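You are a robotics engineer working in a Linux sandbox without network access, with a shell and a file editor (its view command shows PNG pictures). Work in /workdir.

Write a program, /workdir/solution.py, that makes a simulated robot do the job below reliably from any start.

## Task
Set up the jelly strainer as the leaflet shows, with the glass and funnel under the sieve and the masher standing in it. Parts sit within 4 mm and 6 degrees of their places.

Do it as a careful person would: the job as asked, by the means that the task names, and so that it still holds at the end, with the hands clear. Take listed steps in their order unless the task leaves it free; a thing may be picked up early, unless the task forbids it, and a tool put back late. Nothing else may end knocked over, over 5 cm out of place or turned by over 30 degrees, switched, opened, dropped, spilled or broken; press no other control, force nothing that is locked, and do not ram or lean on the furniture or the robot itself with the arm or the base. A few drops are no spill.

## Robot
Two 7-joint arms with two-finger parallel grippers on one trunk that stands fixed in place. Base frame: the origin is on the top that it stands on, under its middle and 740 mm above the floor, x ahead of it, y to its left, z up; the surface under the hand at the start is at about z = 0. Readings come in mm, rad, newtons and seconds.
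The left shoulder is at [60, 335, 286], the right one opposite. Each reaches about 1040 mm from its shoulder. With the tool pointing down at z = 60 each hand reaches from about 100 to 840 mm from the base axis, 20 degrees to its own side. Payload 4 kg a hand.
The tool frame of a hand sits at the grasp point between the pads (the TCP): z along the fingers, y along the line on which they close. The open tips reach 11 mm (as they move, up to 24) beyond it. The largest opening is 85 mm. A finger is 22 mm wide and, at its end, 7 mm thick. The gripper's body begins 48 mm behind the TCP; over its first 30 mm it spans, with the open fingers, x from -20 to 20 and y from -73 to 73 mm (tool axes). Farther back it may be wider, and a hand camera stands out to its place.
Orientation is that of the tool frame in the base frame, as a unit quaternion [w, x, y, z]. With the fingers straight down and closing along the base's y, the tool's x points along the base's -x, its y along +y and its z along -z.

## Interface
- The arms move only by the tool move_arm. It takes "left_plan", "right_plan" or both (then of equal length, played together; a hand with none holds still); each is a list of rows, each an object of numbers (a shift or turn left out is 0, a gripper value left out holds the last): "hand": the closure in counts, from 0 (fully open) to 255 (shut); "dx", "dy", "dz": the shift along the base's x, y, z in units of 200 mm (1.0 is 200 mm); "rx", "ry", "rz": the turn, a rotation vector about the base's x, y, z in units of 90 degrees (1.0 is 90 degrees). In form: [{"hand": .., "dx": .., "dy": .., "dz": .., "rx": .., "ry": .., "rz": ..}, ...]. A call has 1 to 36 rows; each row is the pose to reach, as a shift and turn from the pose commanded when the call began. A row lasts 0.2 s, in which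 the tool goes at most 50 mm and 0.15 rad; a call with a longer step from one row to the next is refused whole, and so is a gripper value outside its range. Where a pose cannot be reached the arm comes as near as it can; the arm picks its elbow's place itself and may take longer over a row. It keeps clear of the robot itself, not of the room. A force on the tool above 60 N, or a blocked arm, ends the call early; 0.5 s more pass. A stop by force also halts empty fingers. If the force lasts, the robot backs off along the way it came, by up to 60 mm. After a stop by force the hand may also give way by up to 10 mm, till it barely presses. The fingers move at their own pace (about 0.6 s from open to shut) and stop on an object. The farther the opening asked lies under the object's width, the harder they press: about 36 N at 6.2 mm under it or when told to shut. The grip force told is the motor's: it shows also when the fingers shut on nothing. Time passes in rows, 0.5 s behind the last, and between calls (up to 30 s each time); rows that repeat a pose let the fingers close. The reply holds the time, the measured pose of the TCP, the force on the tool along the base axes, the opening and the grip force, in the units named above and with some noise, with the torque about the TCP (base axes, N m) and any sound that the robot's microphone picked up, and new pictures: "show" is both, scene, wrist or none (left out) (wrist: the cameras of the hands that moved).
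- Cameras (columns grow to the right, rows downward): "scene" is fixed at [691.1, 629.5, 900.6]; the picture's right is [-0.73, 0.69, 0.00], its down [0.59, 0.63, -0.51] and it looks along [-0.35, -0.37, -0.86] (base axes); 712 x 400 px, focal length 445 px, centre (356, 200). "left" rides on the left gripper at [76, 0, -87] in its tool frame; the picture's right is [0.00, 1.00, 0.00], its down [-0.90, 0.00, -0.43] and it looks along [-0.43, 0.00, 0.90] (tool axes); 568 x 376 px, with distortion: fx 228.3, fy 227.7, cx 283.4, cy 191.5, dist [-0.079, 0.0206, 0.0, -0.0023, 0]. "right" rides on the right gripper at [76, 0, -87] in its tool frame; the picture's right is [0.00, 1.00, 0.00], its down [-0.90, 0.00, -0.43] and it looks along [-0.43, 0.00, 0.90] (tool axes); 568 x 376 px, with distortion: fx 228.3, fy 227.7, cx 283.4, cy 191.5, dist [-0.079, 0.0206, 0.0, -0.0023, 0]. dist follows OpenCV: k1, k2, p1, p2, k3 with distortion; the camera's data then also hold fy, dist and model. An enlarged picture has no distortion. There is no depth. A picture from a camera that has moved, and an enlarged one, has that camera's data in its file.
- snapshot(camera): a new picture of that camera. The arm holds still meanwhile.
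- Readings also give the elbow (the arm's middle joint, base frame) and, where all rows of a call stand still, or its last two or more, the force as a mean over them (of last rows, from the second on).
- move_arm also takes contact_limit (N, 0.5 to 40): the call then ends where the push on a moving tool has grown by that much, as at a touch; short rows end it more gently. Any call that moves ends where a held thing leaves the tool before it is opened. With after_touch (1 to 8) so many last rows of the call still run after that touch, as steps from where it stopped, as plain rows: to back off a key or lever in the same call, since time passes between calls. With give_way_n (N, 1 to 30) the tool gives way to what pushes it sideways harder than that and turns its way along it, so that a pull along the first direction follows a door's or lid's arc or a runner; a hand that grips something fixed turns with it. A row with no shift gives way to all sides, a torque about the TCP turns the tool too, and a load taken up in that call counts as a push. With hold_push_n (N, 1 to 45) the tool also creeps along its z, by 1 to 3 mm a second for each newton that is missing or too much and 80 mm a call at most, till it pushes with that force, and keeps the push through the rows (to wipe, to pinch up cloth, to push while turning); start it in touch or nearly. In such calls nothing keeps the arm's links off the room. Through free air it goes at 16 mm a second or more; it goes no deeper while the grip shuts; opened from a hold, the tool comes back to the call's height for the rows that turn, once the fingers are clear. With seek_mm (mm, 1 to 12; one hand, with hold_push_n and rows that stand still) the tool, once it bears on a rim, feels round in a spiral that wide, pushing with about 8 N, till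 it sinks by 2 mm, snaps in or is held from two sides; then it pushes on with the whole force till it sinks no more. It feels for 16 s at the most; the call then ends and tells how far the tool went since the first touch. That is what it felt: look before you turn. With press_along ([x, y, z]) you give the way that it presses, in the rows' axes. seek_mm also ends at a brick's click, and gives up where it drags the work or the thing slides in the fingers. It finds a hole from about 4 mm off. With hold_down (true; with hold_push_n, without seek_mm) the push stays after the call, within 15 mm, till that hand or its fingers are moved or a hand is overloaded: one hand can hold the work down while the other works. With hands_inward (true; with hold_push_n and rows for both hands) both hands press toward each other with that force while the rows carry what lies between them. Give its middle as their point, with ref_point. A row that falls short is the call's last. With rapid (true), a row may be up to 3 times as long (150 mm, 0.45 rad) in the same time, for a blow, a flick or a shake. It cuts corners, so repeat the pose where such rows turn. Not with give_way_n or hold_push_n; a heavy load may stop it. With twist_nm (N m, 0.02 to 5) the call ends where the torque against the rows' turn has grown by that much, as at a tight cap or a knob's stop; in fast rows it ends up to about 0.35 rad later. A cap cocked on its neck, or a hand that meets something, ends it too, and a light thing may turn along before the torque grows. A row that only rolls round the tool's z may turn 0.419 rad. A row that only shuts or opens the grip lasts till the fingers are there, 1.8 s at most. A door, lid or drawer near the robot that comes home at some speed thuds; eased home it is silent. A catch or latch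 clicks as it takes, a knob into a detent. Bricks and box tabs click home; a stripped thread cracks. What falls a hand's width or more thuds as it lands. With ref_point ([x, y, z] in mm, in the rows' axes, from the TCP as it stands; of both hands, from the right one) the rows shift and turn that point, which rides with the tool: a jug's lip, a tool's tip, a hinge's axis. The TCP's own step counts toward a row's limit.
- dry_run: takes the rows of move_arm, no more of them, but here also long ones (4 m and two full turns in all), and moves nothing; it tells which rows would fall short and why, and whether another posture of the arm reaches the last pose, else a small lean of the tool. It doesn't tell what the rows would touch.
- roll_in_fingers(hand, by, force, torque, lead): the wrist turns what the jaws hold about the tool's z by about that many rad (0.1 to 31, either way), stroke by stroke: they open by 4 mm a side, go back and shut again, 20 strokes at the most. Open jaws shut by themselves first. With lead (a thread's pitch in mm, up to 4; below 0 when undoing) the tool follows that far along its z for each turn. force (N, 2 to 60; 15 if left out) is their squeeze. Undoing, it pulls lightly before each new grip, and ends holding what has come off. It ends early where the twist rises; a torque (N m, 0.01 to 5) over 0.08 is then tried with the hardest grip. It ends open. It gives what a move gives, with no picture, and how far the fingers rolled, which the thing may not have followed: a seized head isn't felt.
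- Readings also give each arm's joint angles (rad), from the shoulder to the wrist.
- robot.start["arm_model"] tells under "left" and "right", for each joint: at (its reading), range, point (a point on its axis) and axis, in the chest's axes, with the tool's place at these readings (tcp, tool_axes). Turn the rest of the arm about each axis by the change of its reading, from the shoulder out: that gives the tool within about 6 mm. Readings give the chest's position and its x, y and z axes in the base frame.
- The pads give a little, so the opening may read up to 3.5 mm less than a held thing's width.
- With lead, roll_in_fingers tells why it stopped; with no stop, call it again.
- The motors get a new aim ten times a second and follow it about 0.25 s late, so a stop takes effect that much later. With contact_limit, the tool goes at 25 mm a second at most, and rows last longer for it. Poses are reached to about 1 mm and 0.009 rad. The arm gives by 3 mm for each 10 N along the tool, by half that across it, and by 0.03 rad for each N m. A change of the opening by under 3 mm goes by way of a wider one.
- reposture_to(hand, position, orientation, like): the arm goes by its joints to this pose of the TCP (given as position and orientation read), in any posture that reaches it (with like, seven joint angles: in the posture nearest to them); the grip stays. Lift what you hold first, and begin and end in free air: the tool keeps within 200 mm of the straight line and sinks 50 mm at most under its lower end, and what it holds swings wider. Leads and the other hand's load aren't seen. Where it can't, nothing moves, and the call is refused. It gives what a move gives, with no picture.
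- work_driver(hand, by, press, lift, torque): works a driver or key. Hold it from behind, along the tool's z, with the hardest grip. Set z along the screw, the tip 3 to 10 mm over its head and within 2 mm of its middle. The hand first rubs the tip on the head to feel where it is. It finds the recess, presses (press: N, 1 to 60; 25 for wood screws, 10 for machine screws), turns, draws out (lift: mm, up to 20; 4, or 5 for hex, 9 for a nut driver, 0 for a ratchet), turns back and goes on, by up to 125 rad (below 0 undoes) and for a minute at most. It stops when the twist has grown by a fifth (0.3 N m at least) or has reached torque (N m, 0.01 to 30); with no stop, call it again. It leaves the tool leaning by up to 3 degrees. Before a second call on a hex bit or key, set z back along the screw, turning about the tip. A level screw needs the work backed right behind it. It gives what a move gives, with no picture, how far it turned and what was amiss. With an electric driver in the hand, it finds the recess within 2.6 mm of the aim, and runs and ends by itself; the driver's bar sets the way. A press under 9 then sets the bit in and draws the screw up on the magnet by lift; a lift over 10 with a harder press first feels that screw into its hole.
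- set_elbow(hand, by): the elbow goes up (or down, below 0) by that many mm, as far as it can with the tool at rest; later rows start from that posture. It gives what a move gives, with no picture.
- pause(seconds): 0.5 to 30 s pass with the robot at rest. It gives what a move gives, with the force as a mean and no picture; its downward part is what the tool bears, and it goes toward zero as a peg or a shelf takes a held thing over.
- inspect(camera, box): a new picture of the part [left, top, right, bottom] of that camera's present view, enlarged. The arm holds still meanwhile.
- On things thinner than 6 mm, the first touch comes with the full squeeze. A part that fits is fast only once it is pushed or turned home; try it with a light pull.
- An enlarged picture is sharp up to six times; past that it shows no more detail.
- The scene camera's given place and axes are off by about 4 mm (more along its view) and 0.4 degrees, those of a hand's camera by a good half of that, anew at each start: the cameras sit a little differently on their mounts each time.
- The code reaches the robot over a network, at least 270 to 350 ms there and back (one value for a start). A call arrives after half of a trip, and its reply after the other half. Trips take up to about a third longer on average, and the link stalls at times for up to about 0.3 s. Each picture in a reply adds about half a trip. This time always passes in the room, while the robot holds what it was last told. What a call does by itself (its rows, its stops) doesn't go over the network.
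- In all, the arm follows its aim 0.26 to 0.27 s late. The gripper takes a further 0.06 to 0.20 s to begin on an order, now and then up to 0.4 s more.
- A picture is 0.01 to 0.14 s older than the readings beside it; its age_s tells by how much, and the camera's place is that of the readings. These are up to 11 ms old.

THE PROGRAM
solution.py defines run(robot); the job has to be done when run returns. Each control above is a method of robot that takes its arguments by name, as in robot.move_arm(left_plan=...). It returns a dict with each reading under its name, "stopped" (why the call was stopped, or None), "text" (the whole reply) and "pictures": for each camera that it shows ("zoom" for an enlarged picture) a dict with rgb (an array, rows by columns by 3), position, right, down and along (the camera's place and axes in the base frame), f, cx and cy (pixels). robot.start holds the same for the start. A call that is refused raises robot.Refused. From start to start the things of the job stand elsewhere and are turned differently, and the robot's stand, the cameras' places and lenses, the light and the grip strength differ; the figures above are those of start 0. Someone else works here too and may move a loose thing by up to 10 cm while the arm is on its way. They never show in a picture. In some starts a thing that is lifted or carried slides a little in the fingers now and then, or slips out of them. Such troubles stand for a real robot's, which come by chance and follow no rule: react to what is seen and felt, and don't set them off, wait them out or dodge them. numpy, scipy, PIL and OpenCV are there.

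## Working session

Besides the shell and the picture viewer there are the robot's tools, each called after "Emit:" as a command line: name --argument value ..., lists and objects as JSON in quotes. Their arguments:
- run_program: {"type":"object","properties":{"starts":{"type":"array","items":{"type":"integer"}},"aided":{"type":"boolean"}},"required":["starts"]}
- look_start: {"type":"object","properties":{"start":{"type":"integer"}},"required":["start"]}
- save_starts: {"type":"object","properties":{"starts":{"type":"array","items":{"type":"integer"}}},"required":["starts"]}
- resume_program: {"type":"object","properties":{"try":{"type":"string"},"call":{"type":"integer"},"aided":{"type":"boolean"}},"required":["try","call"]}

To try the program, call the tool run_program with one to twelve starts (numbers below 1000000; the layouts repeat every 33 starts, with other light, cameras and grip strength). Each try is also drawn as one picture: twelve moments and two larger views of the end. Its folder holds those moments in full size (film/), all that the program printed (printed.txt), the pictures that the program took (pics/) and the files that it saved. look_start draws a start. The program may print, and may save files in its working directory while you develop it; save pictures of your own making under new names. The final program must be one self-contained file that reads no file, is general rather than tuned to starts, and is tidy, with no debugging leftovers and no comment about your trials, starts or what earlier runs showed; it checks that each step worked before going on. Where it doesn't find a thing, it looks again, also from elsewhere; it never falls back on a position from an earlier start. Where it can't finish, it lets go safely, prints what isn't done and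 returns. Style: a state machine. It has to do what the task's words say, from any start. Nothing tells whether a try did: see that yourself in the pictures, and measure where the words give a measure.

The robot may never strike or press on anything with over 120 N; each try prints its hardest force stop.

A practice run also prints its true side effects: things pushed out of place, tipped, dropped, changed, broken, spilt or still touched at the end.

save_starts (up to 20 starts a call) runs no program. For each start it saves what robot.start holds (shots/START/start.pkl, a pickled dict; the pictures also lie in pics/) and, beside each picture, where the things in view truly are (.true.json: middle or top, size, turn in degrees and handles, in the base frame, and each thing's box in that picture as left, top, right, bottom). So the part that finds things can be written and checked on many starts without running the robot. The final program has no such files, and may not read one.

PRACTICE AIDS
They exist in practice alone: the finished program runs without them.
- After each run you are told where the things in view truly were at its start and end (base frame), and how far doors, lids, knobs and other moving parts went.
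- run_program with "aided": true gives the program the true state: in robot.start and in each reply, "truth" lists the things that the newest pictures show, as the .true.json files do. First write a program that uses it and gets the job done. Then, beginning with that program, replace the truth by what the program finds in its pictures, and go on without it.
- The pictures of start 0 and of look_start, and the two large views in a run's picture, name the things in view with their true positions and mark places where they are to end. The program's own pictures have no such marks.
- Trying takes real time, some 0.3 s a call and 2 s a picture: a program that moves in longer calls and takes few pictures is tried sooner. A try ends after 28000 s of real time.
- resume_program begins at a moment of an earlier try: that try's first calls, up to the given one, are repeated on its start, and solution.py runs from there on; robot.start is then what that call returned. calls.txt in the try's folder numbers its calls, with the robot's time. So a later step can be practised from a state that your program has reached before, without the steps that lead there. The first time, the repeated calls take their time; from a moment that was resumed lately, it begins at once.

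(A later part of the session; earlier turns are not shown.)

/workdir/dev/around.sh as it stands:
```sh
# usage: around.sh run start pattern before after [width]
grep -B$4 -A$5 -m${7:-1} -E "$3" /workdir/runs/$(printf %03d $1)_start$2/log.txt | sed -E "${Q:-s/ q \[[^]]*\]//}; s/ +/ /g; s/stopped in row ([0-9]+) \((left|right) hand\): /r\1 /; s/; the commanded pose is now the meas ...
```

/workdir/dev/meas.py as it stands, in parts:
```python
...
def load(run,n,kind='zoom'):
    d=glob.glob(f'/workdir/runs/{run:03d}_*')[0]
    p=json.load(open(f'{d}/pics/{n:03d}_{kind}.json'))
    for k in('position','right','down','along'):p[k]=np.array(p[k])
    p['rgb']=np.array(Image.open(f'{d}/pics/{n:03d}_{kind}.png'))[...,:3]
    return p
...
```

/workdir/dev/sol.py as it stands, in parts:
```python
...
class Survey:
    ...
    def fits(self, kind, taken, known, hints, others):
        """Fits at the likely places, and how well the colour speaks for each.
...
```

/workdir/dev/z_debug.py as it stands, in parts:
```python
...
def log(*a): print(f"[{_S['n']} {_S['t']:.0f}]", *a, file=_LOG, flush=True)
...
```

```bash
cd /workdir; tail -75 runs/024_start109/log.txt | sed -E 's/ q \[[^]]*\]//; s/ +/ /g; s/stopped in row ([0-9]+) \((left|right) hand\): /r\1 /; s/; the commanded pose is now the measured one//; s/the force on the tool changed by as much as was asked/TOUCH/; s/cpu [0-9]+//; s/,//g' | cut -c1-190
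```

```text
[208 412] GRASP masher 
[209 414] move l 2 [415.2 76.1 148.6] F [-0.7 0.0 0.5] w 55.0 0.0 
[210 415] move l 2 {'contact_limit': 6} [418.1 77.2 147.5] F [-0.1 -0.6 0.1] w 55.0 0.0 
[211 416] move l 2 {'contact_limit': 6} [417.2 78.0 147.7] F [-0.3 -0.6 0.2] w 55.0 0.0 
[212 418] move l 2 {'contact_limit': 6} [416.4 75.9 149.1] F [-0.1 -0.9 -0.4] w 55.0 0.0 
[213 420] move l 9 {'contact_limit': 4} [416.0 76.0 108.6] F [-0.9 0.0 0.8] w 55.0 0.1 
[214 420] fit 48 masher m0.74 n156 [417.08 76.66 0. ] d [ 0.32 -0.11 0. ] [0. 0. 0.] lean 0.0
[215 422] move l 2 {'contact_limit': 6} [418.7 76.8 107.3] F [0.0 -0.4 -0.3] w 55.0 0.0 
[216 424] move l 2 {'contact_limit': 6} [416.3 77.2 108.1] F [0.6 -0.2 0.5] w 55.0 0.1 
[217 425] move l 2 {'contact_limit': 6} [417.2 76.9 109.2] F [0.2 0.0 0.1] w 55.0 0.0 
[218 427] move l 2 [417.3 77.0 109.2] F [0.1 0.2 0.5] w 29.8 26.3 
[219 428] move l 4 [417.4 76.1 129.3] F [0.4 -0.1 -1.5] w 29.8 27.8 
[219 428] CARRY masher 
[220 432] move l 11 [249.2 193.3 361.4] F [0.2 -0.2 -0.4] w 29.8 27.1 
[221 433] INSERT masher 
[222 433] fit 49 masher m0.84 n116 [248.99 192.93 251.95] d [-0.44 0.26 -0.05] [ 0.01 0.08 -0. ] lean 0.1
[223 433] fit 50 foot m0.63 n502 [250.97 190.87 0. ] d [-0.17 0.47 0. ] [ 0. 0. -0.08] lean 0.0
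[224 437] move l 6 {'contact_limit': 5} [252.9 192.7 333.9] F [0.3 0.6 -1.0] w 29.8 27.0 
[225 442] move l 23 {'contact_limit': 10} [253.9 194.4 251.4] F [0.0 -0.3 0.9] w 29.8 26.4 
[225 442] RELEASE masher 
[226 444] move l 2 [253.0 193.8 250.5] F [0.7 0.2 -0.7] w 55.1 0.0 
[227 446] move l 4 [252.2 193.6 305.4] F [1.1 0.2 0.2] w 55.1 0.0 
[228 448] move l 2 [252.2 193.6 305.1] F [-0.8 -0.6 0.4] w 84.9 0.1 
[228 448] CHECK masher 
[229 448] fit 51 masher m0.83 n167 [253.63 194.24 141.69] d [ 1.52 1.53 -0.11] [-0.04 0.12 0. ] lean 0.1
[229 448] SETBACK the masher does not seem to sit right
[229 448] RECOVER masher 
[230 449] move l 2 [252.2 193.6 305.1] F [-0.3 0.1 0.1] w 84.9 0.1 
[231 451] move l 2 [252.2 193.6 305.1] F [0.4 0.1 0.8] w 84.9 0.1 
[232 452] move l 2 [252.2 193.6 305.1] F [0.0 0.9 0.2] w 84.9 0.0 
[232 452] EXAMINE masher 
[233 454] move l 4 [259.4 144.7 363.2] F [0.7 0.4 -0.1] w 84.9 0.1 
[236 461] move l 24 [245.2 146.1 364.2] F [-0.4 0.4 0.3] w 84.9 0.1 
[238 463] fit 52 masher m0.73 n246 [253.58 193.99 143.02] d [ 0.3 -0.11 0.87] [ 0.26 -0.12 -0. ] lean 0.2
[238 463] APPROACH masher 
[239 469] move l 11 [253.9 195.7 315.4] F [-0.3 0.7 0.1] w 84.9 0.1 
[241 470] fit 53 masher m0.75 n136 [253.75 194.39 143.02] d [0.17 0.4 0. ] [ 0. -0. 0.] lean 0.2
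[241 470] GRASP masher 
[242 472] move l 2 [254.0 196.0 291.7] F [-0.1 0.1 0.0] w 55.0 0.1 
[243 474] move l 2 {'contact_limit': 6} [253.4 193.4 291.8] F [-0.1 0.0 0.2] w 55.0 0.1 
[244 475] move l 2 {'contact_limit': 6} [254.0 194.0 290.3] F [0.4 -0.7 0.1] w 55.0 0.1 
[245 478] move l 10 {'contact_limit': 4} [253.5 193.5 250.2] F [0.5 0.2 -0.1] w 55.0 0.2 
[246 478] fit 54 masher m0.63 n145 [253.52 194.41 143.02] d [-0.22 0.02 -0. ] [0. 0. 0.] lean 0.2
[247 480] move l 2 [253.6 193.6 250.5] F [-0.6 0.2 0.6] w 29.5 26.9 
[248 482] move l 4 [254.4 193.9 271.1] F [0.5 -0.5 -0.4] w 29.5 26.8 
[248 482] CARRY masher 
[249 484] move l 6 [251.8 194.7 357.7] F [-0.3 0.0 -0.5] w 29.5 26.6 
[250 485] INSERT masher 
[251 485] fit 55 masher m0.76 n119 [251.98 194.32 250.24] d [ 0.14 -0.69 -0.28] [-0.11 0.28 0. ] lean 0.4
[252 485] fit 56 foot m0.65 n507 [251.12 190.71 0. ] d [ 0.15 -0.16 0. ] [0. 0. 0.33] lean 0.0
[253 489] move l 6 {'contact_limit': 5} [251.8 192.7 334.1] F [0.2 -0.1 -0.9] w 29.5 26.6 
[254 490] move l 2 {'contact_limit': 6} [251.9 192.9 333.4] F [0.3 0.4 -1.4] w 29.5 26.8 
[255 496] move l 23 {'contact_limit': 10} [252.7 193.0 250.2] F [-0.5 0.4 7.7] w 29.5 27.1 
[255 496] RELEASE masher 
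[256 498] move l 2 [252.8 192.9 250.2] F [0.5 0.5 0.4] w 55.3 0.1 
[257 500] move l 4 [252.9 193.5 304.4] F [0.5 0.0 -0.7] w 55.3 0.1 
[258 502] move l 2 [252.8 193.4 304.2] F [-0.2 -0.1 -0.1] w 85.2 0.1 
[258 502] CHECK masher 
[259 502] fit 57 masher m0.81 n167 [252.98 193.69 141.5 ] d [ 0.73 1.14 -0.3 ] [ 0.37 0.07 -0. ] lean 0.4
[259 502] AUDIT 
[260 510] move l 36 [132.8 140.5 312.7] F [0.1 0.9 -0.2] w 85.2 0.1 
[261 511] move l 1 [130.9 141.1 312.5] F [-0.3 -0.2 0.3] w 85.2 0.1 
[262 514] set_ l 0 [130.6 140.9 312.7] F [-0.2 0.3 0.0] w 85.2 0.1 
[264 515] fit 58 foot m0.67 n162 [250.57 189.89 0. ] d [-0.54 -0.82 0. ] [ 0. 0. -0.41] lean 0.0
[264 515] fit 59 glass m0.75 n32 [251.32 189.49 13.28] d [ 0.75 -0.4 0.28] [0.1 0.08 0. ] lean 0.1
[264 515] fit 60 funnel m0.74 n115 [252.33 188.76 76.48] d [ 0.42 -0.83 -0.52] [0.11 0.23 0. ] lean 0.3
[264 515] fit 61 leg m0.88 n54 [293.43 134.51 13.13] d [0.1 0.04 0.13] [-0.04 0.08 0. ] lean 0.1
[264 515] fit 62 leg m0.92 n27 [277.15 254.69 13. ] d [-0.04 0.06 0. ] [0.06 0.02 0. ] lean 0.1
[264 515] fit 63 leg m0.86 n54 [181.2 180.62 13.09] d [0.01 0.04 0.09] [0.13 0.02 0. ] lean 0.1
[264 515] fit 64 hoop m0.75 n136 [251.9 190.58 190.74] d [ 1.33 0.68 -0.26] [0.11 0.03 0.3 ] lean 0.1
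[264 515] fit 65 sieve m0.77 n246 [251.09 192.21 138.2 ] d [-0.02 1.46 0.2 ] [-0. 0.23 0. ] lean 0.2
[264 515] fit 66 masher m0.80 n67 [251.78 192.62 142.67] d [0.07 0.9 0.87] [-0.12 0.17 0. ] lean 0.2
[264 515] FINISH 
[265 524] move l 36 [138.1 547.6 399.1] F [-1.4 0.2 0.0] w 85.2 0.0 
[266 528] set_ l 0 [138.7 548.1 399.0] F [0.6 -0.2 -0.5] w 85.2 0.0 
```

```bash
cd /workdir/dev; cat > m5.py <<'E'
import pickle,glob,numpy as np
np.set_printoptions(precision=2,suppress=True,linewidth=200)
A=[]
for d in sorted(glob.glob('/workdir/runs/02[034]_*')):
    M=pickle.load(open(d+'/fits.pkl','rb'))['moves']
    last={};rows=[]
    for n,h,k,cl,st,aim,pos,text in M:
        e=np.array(pos)-aim
        if h in last and not st and not last[h][2]:
            step=np.linalg.norm(aim-last[h][0])
            rows.append((step,k,cl or 0,*e,*last[h][1]))
        last[h]=(aim,e,st)
    R=np.array(rows);A.append(R)
    m=R[:,0]>0.01
    print(d[-12:],'sd',R[m,3:6].std(0),'mean',R[m,3:6].mean(0))
R=np.concatenate(A)
for lo,hi in((0,.01),(.01,1),(1,1.5),(1.5,2),(2,3),(3,6),(6,22),(22,50),(50,100),(100,2000)):
    m=(R[:,0]>=lo)&(R[:,0]<hi)
    if m.sum()>3: print(lo,hi,m.sum(),'sd',R[m,3:6].std(0),'prev',R[m,6:9].std(0),'change',(R[m,3:6]-R[m,6:9]).std(0),'slope',[round(np.polyfit(R[m,6+i],R[m,3+i],1)[0],2) for i in range(3)])
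E
python m5.py
```

```text
/020_start29 sd [0.9  0.91 0.91] mean [-0.03  0.18  0.01]
/020_start30 sd [0.66 0.62 1.01] mean [ 0.04  0.08 -0.1 ]
/020_start32 sd [0.87 0.57 1.53] mean [-0.8   0.14 -0.8 ]
/020_start37 sd [1.08 0.94 1.73] mean [-0.22  0.35 -0.66]
/020_start40 sd [0.76 0.66 0.87] mean [-0.13  0.29  0.67]
/020_start69 sd [0.97 0.82 0.84] mean [ 0.04 -0.25  0.04]
/023_start29 sd [0.71 0.61 0.95] mean [-0.1  -0.02  0.01]
/023_start48 sd [1.22 1.24 2.35] mean [-0.4  -0.18  2.19]
/023_start57 sd [0.66 0.75 0.86] mean [-0.11  0.31  0.36]
024_start100 sd [0.7  0.65 0.74] mean [-0.17  0.22 -0.03]
024_start101 sd [0.8  0.84 2.56] mean [-0.2   0.01  0.43]
024_start104 sd [0.47 0.43 0.77] mean [ 0.01 -0.1   0.03]
024_start105 sd [0.73 0.66 0.8 ] mean [ 0.01 -0.29  0.01]
024_start107 sd [1.04 0.88 1.62] mean [ 1.4  -0.46  1.42]
024_start109 sd [0.87 1.24 0.92] mean [0.05 0.33 0.59]
024_start111 sd [0.45 0.48 0.82] mean [-0.01 -0.15  0.05]
024_start112 sd [0.57 0.54 0.72] mean [-0.33  0.26  0.1 ]
0 0.01 454 sd [0.77 0.72 1.81] prev [0.79 0.73 1.98] change [0.23 0.21 0.59] slope [np.float64(0.94), np.float64(0.95), np.float64(0.87)]
0.01 1 108 sd [0.83 0.6  1.25] prev [0.88 0.61 1.17] change [0.52 0.51 0.53] slope [np.float64(0.77), np.float64(0.64), np.float64(0.97)]
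1 1.5 197 sd [0.86 0.68 1.14] prev [0.86 0.75 1.16] change [0.54 0.55 0.56] slope [np.float64(0.8), np.float64(0.64), np.float64(0.87)]
1.5 2 92 sd [0.9  0.78 1.39] prev [1.03 0.92 1.47] change [0.68 0.64 0.6 ] slope [np.float64(0.66), np.float64(0.62), np.float64(0.87)]
2 3 34 sd [1.02 0.82 1.22] prev [1.08 1.2  1.23] change [0.64 0.85 0.44] slope [np.float64(0.77), np.float64(0.48), np.float64(0.92)]
3 6 27 sd [1.22 0.9  2.82] prev [1.43 1.1  2.97] change [0.71 0.68 0.66] slope [np.float64(0.74), np.float64(0.64), np.float64(0.93)]
6 22 178 sd [0.84 0.66 1.42] prev [0.91 0.73 2.23] change [0.6  0.57 1.94] slope [np.float64(0.71), np.float64(0.6), np.float64(0.33)]
22 50 503 sd [0.81 0.71 1.87] prev [0.94 0.86 1.31] change [0.8  0.84 1.7 ] slope [np.float64(0.5), np.float64(0.36), np.float64(0.68)]
50 100 205 sd [0.78 0.77 1.3 ] prev [0.73 0.64 1.47] change [0.78 0.74 1.41] slope [np.float64(0.51), np.float64(0.56), np.float64(0.43)]
100 2000 777 sd [1.1  1.03 1.47] prev [0.96 0.86 1.4 ] change [1.21 1.1  1.2 ] slope [np.float64(0.36), np.float64(0.4), np.float64(0.68)]
```

```bash
cd /workdir/dev; cat > c3.py <<'E'
import re,sys,glob,numpy as np
np.set_printoptions(precision=1,suppress=True,linewidth=200)
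S={}
for d in sorted(glob.glob('/workdir/runs/0*')):
    if int(d.split('/')[-1][:3])<int(sys.argv[1]): continue
    try: L=open(d+'/log.txt').readlines()
    except: continue
    st='';foot=None
    for l in L:
        m=re.match(r'\[(\d+) \d+\] ([A-Z_]+) ',l)
        if m and m[2] not in('SETBACK','REFUSED'):st=m[2]
        m=re.search(r'fit (\d+) (\S+) .*?m([\d.]+) n(\d+) \[(.*?)\] d \[(.*?)\] \[(.*?)\]',l)
        if m:
            p=np.array(m[5].split(),float);dd=np.array(m[6].split(),float)
            if m[2]=='foot' and int(m[4])>40: foot=p
            elif st=='CHECK' and float(m[3])>.45 and foot is not None: S.setdefault(m[2],[]).append((np.hypot(*dd[:2]),np.hypot(*(p-foot)[:2])))
for k,v in S.items():
    v=np.array(v);print(k,len(v),'from seat',np.percentile(v[:,0],[50,80,90,97,100]),'from axis',np.percentile(v[:,1],[50,80,90,97,100]))
E
python c3.py 10; grep -E "CHECK|INSERT|fit" ../runs/024_start109/log.txt | sed -E 's/ +/ /g' | sed -n '/INSERT hoop/,/INSERT masher/p' | cut -c1-140; sh around.sh 24 109 "INSERT sieve" 0 14
```

```text
glass 43 from seat [0.8 1.1 1.3 1.5 1.5] from axis [0.8 1.1 1.3 1.5 1.5]
funnel 41 from seat [0.9 1.3 1.6 2.1 3. ] from axis [1.1 1.6 2.  2.2 3. ]
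leg 124 from seat [0.3 0.4 0.5 0.6 1. ] from axis [70.1 70.3 70.4 70.5 70.6]
hoop 39 from seat [0.5 0.8 0.8 1.  1. ] from axis [0.4 0.8 0.8 1.  1. ]
sieve 36 from seat [0.9 1.4 1.5 1.6 2. ] from axis [0.9 1.5 1.7 2.  2.1]
masher 36 from seat [1.2 1.5 2.  2.1 2.5] from axis [1.3 1.9 2.5 3.5 4.3]
[177 346] INSERT hoop cpu 25
[178 346] fit 39 hoop m0.83 n206 [250.98 193.25 237.28] d [ 0.01 0.73 -0.26] [0.07 0.02 0.31] lean 0.2
[179 346] fit 40 foot m0.74 n251 [251.38 190.35 0. ] d [-0.17 -0.32 0. ] [0. 0. 0.12] lean 0.0
[184 358] CHECK hoop cpu 26
[185 358] fit 41 hoop m0.83 n312 [251.94 191.21 190.86] d [ 0.56 0.86 -0.14] [-0.01 -0.19 0.14] lean 0.2
[189 371] fit 42 sieve m0.75 n271 [528.27 8.35 0. ] d [-1.56 1.19 0. ] [0. 0. 0.] lean 0.0
[193 377] fit 43 sieve m0.72 n233 [528.2 7.79 0. ] d [-0.06 -0.56 0. ] [0. 0. 0.] lean 0.0
[197 386] INSERT sieve cpu 29
[198 386] fit 44 sieve m0.78 n197 [255.12 188.3 235.64] d [ 4.65 -0.87 -1.92] [-0.16 -2.07 0.14] lean 2.0
[199 386] fit 45 foot m0.69 n328 [251.14 190.41 0. ] d [-0.24 0.05 0. ] [ 0. 0. -0.15] lean 0.0
[204 400] CHECK sieve cpu 30
[205 400] fit 46 sieve m0.77 n274 [252.13 192.28 137.47] d [ 0.45 1.02 -0.53] [0.06 0.21 0. ] lean 0.2
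[208 412] fit 47 masher m0.72 n145 [416.77 76.78 0. ] d [ 2.25 -3.65 0. ] [0. 0. 0.] lean 0.0
[214 420] fit 48 masher m0.74 n156 [417.08 76.66 0. ] d [ 0.32 -0.11 0. ] [0. 0. 0.] lean 0.0
[221 433] INSERT masher cpu 33
[197 386] INSERT sieve 
[198 386] fit 44 sieve m0.78 n197 [255.12 188.3 235.64] d [ 4.65 -0.87 -1.92] [-0.16 -2.07 0.14] lean 2.0
[199 386] fit 45 foot m0.69 n328 [251.14 190.41 0. ] d [-0.24 0.05 0. ] [ 0. 0. -0.15] lean 0.0
[200 390] move l 6 cl5 [296.7 192.0 314.3] F [-0.8 0.5 -0.6] w 5.7 25.5 
[201 395] move l 21 cl10 [297.6 192.8 237.3] F [-0.3 0.7 0.2] w 5.7 25.0 
[201 395] RELEASE sieve 
[202 397] move l 2 [297.6 192.8 237.2] F [0.7 0.0 0.1] w 22.1 0.1 
[203 398] move l 3 [297.0 191.8 266.7] F [0.8 0.6 0.2] w 22.1 0.0 
[204 400] move l 2 [297.1 191.8 266.4] F [0.1 0.9 -1.3] w 84.7 0.0 
[204 400] CHECK sieve 
[205 400] fit 46 sieve m0.77 n274 [252.13 192.28 137.47] d [ 0.45 1.02 -0.53] [0.06 0.21 0. ] lean 0.2
[205 400] APPROACH masher 
[206 411] move l 34 [414.0 80.6 173.3] F [-0.8 -0.3 0.4] w 84.7 0.1 
[208 412] fit 47 masher m0.72 n145 [416.77 76.78 0. ] d [ 2.25 -3.65 0. ] [0. 0. 0.] lean 0.0
[208 412] GRASP masher 
```

```bash
cd /workdir/dev; cat ed.py; cat ../runs/024_start101/printed.txt; Q='s/zzz//' sh around.sh 24 101 "SETBACK" 12 12 230
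```

```text
def sub(f,a,b):
    import glob
    f=glob.glob(f'/workdir/src/{f}_*.py')[0] if len(f)==1 else f
    s=open(f).read();assert s.count(a)==1,(f,a,s.count(a));open(f,'w').write(s.replace(a,b))
def between(f,a,b,new):
    import glob
    f=glob.glob(f'/workdir/src/{f}_*.py')[0] if len(f)==1 else f
    s=open(f).read();i=s.index(a);j=s.index(b,i);open(f,'w').write(s[:i]+new+s[j:])
grasp: the left hand fell short
grasp: the left hand fell short
The strainer is set up.
[144 288] move l 2 [137.0 50.6 172.9] F [0.0 0.1 0.3] w 36.4 0.1 q [-0.94 -0.34 -1.94 2.16 -0.4 0.9 -1.32] 
[145 290] move l 6 [135.7 49.9 253.3] F [0.3 0.1 -1.1] w 36.4 0.1 q [-0.66 -0.16 -1.76 1.99 -0.17 1.12 -1.58] 
[146 292] move l 2 [136.2 50.1 253.2] F [1.0 0.2 -0.1] w 84.6 0.1 q [-0.67 -0.17 -1.76 1.99 -0.18 1.12 -1.58] 
[146 292] CHECK leg 
[147 292] fit 36 leg m0.87 n100 [136.35 50.03 12.11] d [-0.06 0.3 -0.89] [ 0.17 -0.1 -0. ] lean 0.2
[147 292] APPROACH hoop 
[148 302] move l 36 [-33.3 -169.8 193.6] F [1.1 -0.6 -1.1] w 84.6 0.1 q [-1.23 -0.58 -2.81 1.45 -0.2 1.14 2.75] 
[149 304] move l 4 [-38.3 -174.7 70.4] F [0.0 -0.3 0.4] w 84.6 0.0 q [-1.38 -0.75 -3.06 1.58 -0.07 0.83 2.76] 
[151 305] fit 37 hoop m0.81 n316 [ 8.19 -157.68 0. ] d [-4.81 1.23 0. ] [0. 0. 0.16] lean 0.0
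[151 305] GRASP hoop 
[152 307] move l 2 [-40.4 -173.7 63.5] F [-0.3 0.5 0.2] w 28.8 0.1 q [-1.37 -0.76 -3.06 1.58 -0.08 0.81 2.76] {'left hand out of reach approached as far as the arm can': "row 1 (row 1: the arm would meet the robot's body; short by
[153 308] move l 6 cl6 [-40.5 -173.4 62.5] F [0.1 0.3 -0.4] w 28.8 0.1 q [-1.37 -0.76 -3.06 1.58 -0.08 0.81 2.76] {'left hand out of reach approached as far as the arm can': "row 2 (row 2: the arm would meet the robot's body; shor
[153 308] SETBACK the left hand fell short
[153 308] RECOVER hoop 
[154 310] move l 2 [-40.6 -173.5 62.6] F [-0.3 0.5 0.0] w 28.8 0.0 q [-1.37 -0.76 -3.06 1.58 -0.08 0.81 2.76] 
[155 312] move l 6 [-40.2 -173.1 142.5] F [-0.5 -0.5 -0.8] w 28.8 0.0 q [-1.31 -0.64 -2.95 1.51 -0.14 1. 2.81] 
[156 314] move l 2 [-40.1 -173.2 142.8] F [0.4 -0.7 -0.5] w 85.0 0.1 q [-1.31 -0.64 -2.95 1.51 -0.13 1.01 2.81] 
[156 314] SURVEY hoop 
[157 322] move l 36 [449.2 280.8 400.7] F [0.7 -0.3 0.8] w 85.0 0.0 q [-1.97 0.15 -2.25 1.74 0.26 1.09 -0.34] 
[159 324] move l 6 [287.5 128.5 379.1] F [-0.3 0.2 -0.2] w 85.0 0.1 q [-1.78 0. -2.44 1.63 0. 1.52 -0.66] 
[161 328] move l 6 [290.3 327.1 398.0] F [0.8 0.2 -0.1] w 85.0 0.1 q [-1.97 0.3 -2.3 1.72 0.23 1.63 -0.34] 
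[163 330] move r 5 [449.2 -279.6 399.5] F [-0.2 0.2 1.2] w 85.3 0.0 q [ 0.49 -0.13 0.26 1.77 0.14 1.08 -0.26] 
[165 333] move r 6 [288.8 -129.5 379.7] F [0.0 -0.1 0.2] w 85.3 0.1 q [ 0.67 -0.02 -0.05 1.65 0.01 1.52 -0.72] 
[167 336] move r 6 [288.0 -330.1 399.2] F [0.7 -0.6 -0.2] w 85.3 0.0 q [ 0.49 -0.24 0.36 1.75 0.08 1.61 -0.14] 
[168 336] stock {'foot': (170 111 1) 'hoop': (10 -157 17) 'leg block': (286 316 77) 'sieve': (267 -254 0) 'masher': (340 -50 0) 'leaflet': (513 14 -89)} 3 820.0 inf
```

```bash
cd /workdir/dev; cat ../runs/024_start112/printed.txt; Q='s/zzz//' sh around.sh 24 112 "SETBACK" 12 36 200
```

```text
grasp: the fingers touched something on their way round the hoop
The strainer is set up.
[125 268] move l 2 [327.1 -174.6 173.1] F [0.4 0.1 0.3] w 35.3 0.0 q [ 1.17 0.73 0.16 1.23 -0.11 1.19 1.35] 
[126 270] move l 6 [327.1 -175.1 253.3] F [0.4 0.3 0.3] w 35.3 0.0 q [ 1.16 0.67 0.15 1.07 -0.09 1.4 1.33] 
[127 272] move l 2 [327.0 -174.9 253.0] F [0.5 1.0 0.2] w 85.1 0.2 q [ 1.16 0.67 0.15 1.07 -0.09 1.4 1.33] 
[127 272] CHECK leg 
[128 272] fit 36 leg m0.89 n101 [ 327.13 -174.75 12.75] d [ 0.36 0.35 -0.25] [-0.03 -0.13 -0. ] lean 0.1
[128 272] APPROACH hoop 
[129 279] move l 16 [134.9 -127.5 70.4] F [0.0 -1.3 -0.2] w 85.1 0.0 q [ 1.71 0.69 0.46 1.78 -0.42 0.78 -0.52] 
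[130 281] set_ l 0 [135.1 -128.1 71.1] F [-0.1 -0.9 -0.2] w 85.1 0.1 q [ 1.45 0.66 0.06 1.77 -0.06 0.72 -0.84] 
[132 283] fit 37 hoop m0.55 n315 [ 107.35 -175.25 0. ] d [-1.89 -1.62 0. ] [ 0. 0. -3.16] lean 0.0
[132 283] GRASP hoop 
[133 285] move l 2 [135.6 -131.4 46.8] F [-0.3 0.2 0.7] w 27.7 0.0 q [ 1.44 0.71 0.04 1.77 -0.05 0.67 -0.8 ] 
[134 287] move l 5 cl4 [135.3 -130.6 33.5] F [0.2 0.6 0.2] w 28.0 0.1 q [ 1.44 0.74 0.04 1.77 -0.05 0.64 -0.8 ] r5 TOUCH; the commanded pose now lies on the row's line as far along as the tool got 
[134 287] SETBACK the fingers touched something on their way round the hoop
[134 287] RECOVER hoop 
[135 288] move l 2 [135.3 -130.7 33.5] F [0.9 0.4 -0.4] w 27.6 0.5 q [ 1.44 0.74 0.04 1.77 -0.05 0.64 -0.8 ] 
[136 290] move l 6 [135.2 -130.7 114.1] F [-0.5 -1.0 0.1] w 27.6 0.0 q [ 1.44 0.59 0.05 1.72 -0.04 0.84 -0.81] 
[137 292] move l 2 [135.3 -130.8 113.5] F [-0.1 -1.0 0.8] w 85.5 0.1 q [ 1.44 0.59 0.05 1.72 -0.04 0.84 -0.81] 
[137 292] SURVEY hoop 
[138 296] move l 15 [450.8 279.7 399.8] F [1.6 0.1 -0.2] w 85.5 0.0 q [ 0.9 -0.16 0.59 1.78 0.24 1.09 -0.35] 
[140 299] move l 6 [289.2 129.2 380.9] F [0.2 -0.4 0.5] w 85.5 0.1 q [ 1.02 -0.03 0.3 1.65 0.01 1.52 -0.72] 
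[142 302] move l 8 [290.3 329.8 400.1] F [0.9 0.2 0.3] w 85.5 0.0 q [ 0.77 -0.27 0.55 1.75 0.14 1.62 -0.23] 
[143 305] set_ l 0 [290.5 329.3 400.1] F [0.6 -0.7 -0.1] w 85.5 0.0 q [ 0.04 -0.2 0.03 1.74 0. 1.61 -0. ] 
[145 307] set_ r 0 [137.5 -545.4 399.8] F [0.9 -0.2 0.8] w 85.4 0.0 q [-0.33 -0.3 0.61 1.76 0.17 1.63 -0.29] 
[146 310] move r 13 [449.3 -278.9 400.7] F [0.6 1.2 -0.5] w 85.4 0.0 q [ 0.09 -0.12 -0.08 1.76 0.07 1.07 -0.2 ] 
[148 313] move r 6 [289.1 -127.8 379.9] F [1.0 0.2 0.1] w 85.4 0.0 q [ 0.3 -0.01 -0.41 1.64 -0.01 1.51 -0.71] 
[150 316] move r 6 [288.9 -330.3 400.1] F [-0.1 -0.1 0.3] w 85.4 0.0 q [ 0.05 -0.21 0.05 1.74 0. 1.61 -0.01] 
[151 316] stock {'foot': (358 -112 4) 'hoop': (109 -176 -53) 'leg block': (341 109 90) 'sieve': (249 -354 0) 'masher': (428 -281 0) 'leaflet': (626 -139 -99)} 3 620.0 inf
[151 316] AUDIT hoop 
[152 327] move r 27 [233.3 -162.4 283.9] F [-0.5 0.1 0.1] w 85.4 0.0 q [ 0.81 -0.29 -0.35 2.25 0.36 1.02 1.81] 
[154 328] fit 38 foot m0.63 n139 [ 360.12 -111.63 0. ] d [2.2 0.78 0. ] [0. 0. 2.37] lean 0.0
[154 328] fit 39 glass m0.61 n75 [ 358.58 -112.35 11.54] d [-1.54 -0.72 -1.46] [ 0.2 -0.99 0. ] lean 1.0
[154 328] fit 40 funnel m0.82 n198 [ 358.59 -111.54 76.29] d [-1.37 -0.51 -0.71] [ 0.01 -0.13 -0. ] lean 0.1
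[154 328] fit 41 leg m0.74 n67 [ 429.87 -107.06 12.57] d [ 0.13 -2.67 -0.43] [ 0.33 -0.27 -0. ] lean 0.4
[154 328] fit 42 leg m0.79 n90 [318.91 -54.56 13.11] d [-0.12 0.4 0.11] [-0.02 0.03 -0. ] lean 0.0
[154 328] fit 43 leg m0.81 n90 [ 330.81 -176.09 12.26] d [-0.77 -0.53 -0.74] [-0.13 -0.74 0. ] lean 0.7
[154 328] APPROACH hoop 
[155 339] move r 36 [137.7 -545.5 400.1] F [0.0 0.2 0.5] w 85.4 0.0 q [-0.53 -0.26 0.5 1.75 0.12 1.62 -0.2 ] 
[156 344] move l 21 [77.6 -134.7 68.8] F [-0.4 0.2 -0.4] w 85.5 0.0 q [ 1.11 0.79 -0.67 1.74 0.63 0.84 0.43] 
[157 346] set_ l 0 [78.2 -134.8 69.2] F [-0.4 -0.1 -0.4] w 85.5 0.0 q [ 1.52 0.67 -0.01 1.76 0. 0.72 0.97] 
[159 348] fit 44 hoop m0.83 n314 [ 107.12 -175.13 0. ] d [-2.11 1.07 0. ] [ 0. 0. -0.39] lean 0.0
[159 348] GRASP hoop 
[160 350] move l 2 [76.3 -133.4 45.4] F [0.6 0.8 -0.6] w 27.9 0.2 q [ 1.52 0.71 -0.01 1.78 0.01 0.66 0.96] 
[161 352] move l 2 cl6 [74.7 -133.1 46.1] F [1.4 0.5 -0.3] w 27.9 0.1 q [ 1.53 0.7 -0.01 1.79 0.01 0.64 0.95] 
[162 353] move l 2 cl6 [75.9 -132.9 46.3] F [-0.2 -1.1 -0.4] w 27.9 0.2 q [ 1.52 0.71 -0.01 1.78 0.01 0.66 0.96] 
[163 355] move l 5 cl4 [76.1 -132.7 26.7] F [0.0 -0.6 0.8] w 27.9 0.0 q [ 1.52 0.75 -0.01 1.79 0.01 0.61 0.95] 
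[164 355] fit 45 hoop m0.81 n274 [ 106.55 -174.95 0. ] d [-0.57 0.18 0. ] [0. 0. 0.02] lean 0.0
[165 356] move l 2 cl6 [74.9 -133.3 26.9] F [-0.2 0.9 0.7] w 27.9 0.2 q [ 1.53 0.74 -0.01 1.8 0.01 0.59 0.95] 
[166 358] move l 2 [74.8 -133.1 26.9] F [0.8 0.0 0.5] w 6.4 33.7 q [ 1.53 0.74 -0.01 1.8 0.01 0.6 0.95] 
[167 360] move l 4 [74.8 -132.6 46.4] F [0.5 0.0 -1.1] w 6.4 33.4 q [ 1.52 0.7 -0.02 1.79 0.02 0.65 0.95] 
```

```bash
cd /workdir/dev; cat show.py; OMP_NUM_THREADS=1 python show.py 24 112 37 44 38; grep -n "out of reach" ../runs/024_start101/log.txt | cut -c1-700; sed -n '/^\[168 /,/CHECK hoop/p' ../runs/024_start101/log.txt | sed -E 's/ +/ /g; s/,//g' | cut -c1-150 | grep -v "fit" | head -60
```

```text
from tools import *
import sys
run,s=int(sys.argv[1]),int(sys.argv[2]);F=data(run,s)['fits'];ns=[int(a) for a in sys.argv[3:]]
ims=[]
for n in ns:
    im=fitpic(F[n],1.5 if len(ns)<=2 else 1);cv2.putText(im,f"{n} {F[n]['name']} {F[n]['match']:.2f}",(5,20),0,.6,(255,255,0),2);ims.append(im)
sheet(ims,min(3,len(ims)) if len(ims)!=4 else 2,'/workdir/v/a.png',1 if len(ns)<=6 else .8)
172:[152 307]     move l 2  [-40.4, -173.7, 63.5] F [-0.3, 0.5, 0.2] w 28.8 0.1 q [-1.37 -0.76 -3.06  1.58 -0.08  0.81  2.76]  {'left hand out of reach, approached as far as the arm can': "row 1 (row 1: the arm would meet the robot's body; short by 5.0 mm and 0.0 rad)"}
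173:[153 308]     move l 6 {'contact_limit': 6} [-40.5, -173.4, 62.5] F [0.1, 0.3, -0.4] w 28.8 0.1 q [-1.37 -0.76 -3.06  1.58 -0.08  0.81  2.76]  {'left hand out of reach, approached as far as the arm can': "row 2 (row 2: the arm would meet the robot's body; short by 5.0 mm and 0.0 rad)"}
201:[177 371]     move l 2  [-38.0, -171.0, 68.5] F [0.2, 0.9, -0.1] w 28.4 0.0 q [-1.36 -0.74 -3.04  1.59 -0.1   0.82 -0.36]  {'left hand out of reach, approached as far as the arm can': "row 1 (row 1: the arm would meet the robot's body; short by 10.0 mm and 0.0 rad)"}
202:[178 372]     move l 7 {'contact_limit': 6} [-39.7, -172.1, 62.5] F [-0.6, 0.7, 0.6] w 28.4 0.0 q [-1.37 -0.76 -3.05  1.59 -0.09  0.81 -0.37]  {'left hand out of reach, approached as far as the arm can': "row 3 (row 3: the arm would meet the robot's body; short by 4.0 mm and 0.0 rad)"}
[168 336] stock {'foot': (170 111 1) 'hoop': (10 -157 17) 'leg block': (286 316 77) 'sieve': (267 -254 0) 'masher': (340 -50 0) 'leaflet': (513 14 -89
[168 336] AUDIT hoop cpu 31
[169 342] move l 6 [249.3 461.3 400.2] F [1.1 -0.4 0.5] w 85.0 0.1 q [-2.24 0.44 -2.2 1.71 0.35 1.7 -0.58] 
[170 350] move r 32 [103.0 -8.1 285.6] F [0.0 0.1 -0.4] w 85.3 0.1 q [ 1.36 -0.08 -0.4 2.1 0.43 0.94 1.85] 
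[172 351] APPROACH hoop cpu 31
[173 360] move r 32 [290.1 -331.2 399.3] F [0.1 0.2 0.2] w 85.3 0.0 q [ 0.48 -0.23 0.36 1.75 0.08 1.61 -0.13] 
[174 366] move l 25 [-37.6 -172.2 69.8] F [-0.3 -0.6 -0.3] w 85.0 0.0 q [-1.36 -0.74 -3.04 1.58 -0.1 0.82 -0.36] 
[176 368] GRASP hoop cpu 33
[177 371] move l 2 [-38.0 -171.0 68.5] F [0.2 0.9 -0.1] w 28.4 0.0 q [-1.36 -0.74 -3.04 1.59 -0.1 0.82 -0.36] {'left hand out of reach approached as f
[178 372] move l 7 {'contact_limit': 6} [-39.7 -172.1 62.5] F [-0.6 0.7 0.6] w 28.4 0.0 q [-1.37 -0.76 -3.05 1.59 -0.09 0.81 -0.37] {'left hand out of
[178 372] SETBACK the left hand fell short
[178 372] RECOVER hoop cpu 33
[179 373] move l 2 [-39.7 -172.3 62.8] F [-0.3 0.6 -0.2] w 28.4 0.0 q [-1.37 -0.76 -3.05 1.59 -0.09 0.81 -0.37] 
[180 375] move l 6 [-40.1 -173.1 143.1] F [-0.4 0.3 0.2] w 28.4 0.0 q [-1.31 -0.64 -2.96 1.51 -0.13 1. -0.35] 
[181 377] move l 2 [-40.2 -173.0 142.6] F [1.1 -0.3 0.3] w 84.8 0.0 q [-1.31 -0.64 -2.96 1.51 -0.13 1. -0.35] 
[181 377] SURVEY hoop cpu 33
[182 382] move l 19 [448.5 340.5 401.9] F [0.4 -0.1 -0.2] w 84.8 0.0 q [-1.39 0.56 -2.09 1.75 0.78 1.35 -0.74] 
[184 385] move l 7 [348.2 128.4 379.6] F [-0.2 0.1 0.0] w 84.8 0.0 q [-0.42 0.38 -1.47 1.51 0.38 1.59 -1.03] 
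[185 386] set_ l 0 [348.2 128.7 379.7] F [0.4 0.1 0.7] w 84.8 0.1 q [-0.31 0.23 -1.15 1.51 0.21 1.54 -0.84] 
[187 390] set_ l 0 [348.0 128.8 379.8] F [-0.2 -0.1 1.0] w 84.8 0.2 q [ 0.66 0.09 0.05 1.54 -0. 1.52 -0.61] 
[188 393] move l 6 [289.3 328.3 400.1] F [-0.3 -0.6 0.2] w 84.8 0.1 q [ 0.47 -0.23 0.34 1.75 0.08 1.61 -0.14] 
[190 396] move r 5 [447.9 -340.4 402.5] F [-0.2 0.2 -0.5] w 85.3 0.0 q [ 0.45 -0.16 0.41 1.78 0.09 1.08 -0.06] 
[192 399] move r 7 [349.7 -128.9 379.9] F [0.0 -0.6 -0.5] w 85.3 0.1 q [ 0.65 0.09 0.06 1.53 -0.01 1.52 -0.6 ] 
[194 402] move r 6 [291.8 -330.2 400.7] F [-0.4 0.0 -0.1] w 85.3 0.1 q [ 0.52 -0.23 0.38 1.74 0.08 1.61 -0.14] 
[195 402] stock {'foot': (171 110 1) 'hoop': (11 -156 17) 'leg block': (286 316 77) 'sieve': (267 -254 0) 'masher': (340 -49 0) 'leaflet': (513 12 -89
[195 402] APPROACH hoop cpu 38
[196 413] move l 21 [51.2 -191.7 68.2] F [0.0 0.9 0.5] w 84.8 0.0 q [ 1.21 0.75 -0.45 1.72 0.28 0.58 0.57] 
[198 414] GRASP hoop cpu 40
[199 417] move l 2 [50.2 -192.5 45.4] F [0.3 -0.1 -0.5] w 28.2 0.2 q [ 1.23 0.79 -0.43 1.73 0.29 0.53 0.55] 
[200 419] move l 2 {'contact_limit': 6} [48.4 -191.3 46.3] F [-0.4 -1.1 0.6] w 28.2 0.0 q [ 1.23 0.79 -0.43 1.74 0.29 0.53 0.56] 
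[201 420] move l 2 {'contact_limit': 6} [48.6 -190.1 46.2] F [0.1 0.5 -0.3] w 28.2 0.0 q [ 1.23 0.79 -0.43 1.74 0.3 0.53 0.56] 
[202 421] move l 2 {'contact_limit': 6} [49.3 -191.5 44.8] F [0.3 0.3 0.4] w 28.2 0.0 q [ 1.23 0.79 -0.42 1.73 0.29 0.54 0.55] 
[203 423] move l 5 {'contact_limit': 4} [49.2 -192.2 26.3] F [-0.2 -0.7 0.2] w 28.2 0.1 q [ 1.25 0.83 -0.4 1.74 0.31 0.5 0.54] 
[205 425] move l 2 {'contact_limit': 6} [48.9 -190.3 28.1] F [-1.4 0.1 -1.1] w 28.2 0.1 q [ 1.24 0.82 -0.41 1.75 0.31 0.49 0.55] 
[206 426] move l 2 {'contact_limit': 6} [49.4 -192.0 27.8] F [0.0 0.2 0.2] w 28.2 0.0 q [ 1.24 0.82 -0.41 1.74 0.31 0.49 0.55] 
[207 427] move l 2 {'contact_limit': 6} [49.8 -191.0 28.0] F [0.5 -0.1 0.2] w 28.2 0.1 q [ 1.24 0.82 -0.4 1.75 0.32 0.48 0.55] 
[208 429] move l 2 [49.8 -191.3 28.3] F [0.2 0.0 0.5] w 6.9 39.7 q [ 1.25 0.82 -0.4 1.74 0.32 0.49 0.54] 
[209 430] move l 4 [49.0 -191.7 47.7] F [-0.5 0.3 -1.4] w 6.9 39.7 q [ 1.23 0.79 -0.43 1.74 0.3 0.53 0.55] 
[209 430] CARRY hoop cpu 40
[210 433] move r 6 [247.6 -460.8 400.5] F [0.6 0.2 0.0] w 85.3 0.1 q [ 0.3 -0.29 0.62 1.75 0.17 1.64 -0.3 ] 
[211 435] set_ r 0 [247.9 -460.3 400.5] F [-1.4 -0.5 -0.7] w 85.3 0.1 q [-0.47 -0.21 0.1 1.74 0.02 1.61 -0.04] 
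[212 439] move l 13 [203.0 67.3 265.9] F [-0.3 -0.1 -1.3] w 6.9 40.3 q [ 0.29 0.07 -0.59 1.97 -0.19 1.14 1.8 ] 
[213 440] INSERT hoop cpu 40
[216 445] move l 7 {'contact_limit': 5} [201.0 67.0 241.7] F [-0.2 0.2 -2.0] w 6.9 39.8 q [ 0.3 0.1 -0.6 2.03 -0.18 1.05 1.78] 
[217 446] move l 2 {'contact_limit': 6} [200.9 68.0 241.1] F [-0.6 -0.2 -1.1] w 6.9 39.5 q [ 0.3 0.1 -0.59 2.03 -0.18 1.05 1.79] 
[218 448] move l 8 {'contact_limit': 10} [200.5 67.5 219.1] F [0.9 -0.2 3.9] w 6.9 39.7 q [ 0.32 0.14 -0.6 2.08 -0.15 0.97 1.76] 
[218 448] RELEASE hoop cpu 41
[219 450] move l 2 [200.4 67.2 219.1] F [1.3 0.8 0.6] w 28.1 0.0 q [ 0.32 0.13 -0.6 2.08 -0.15 0.97 1.76] 
[220 452] move l 3 [200.6 68.9 251.2] F [-0.2 -0.5 -0.5] w 28.1 0.1 q [ 0.29 0.08 -0.59 2.01 -0.19 1.09 1.79] 
[221 453] move l 2 [200.6 68.8 251.0] F [-0.7 1.0 -0.4] w 85.5 0.0 q [ 0.3 0.08 -0.59 2.01 -0.18 1.09 1.79] 
[221 453] CHECK hoop cpu 41
```

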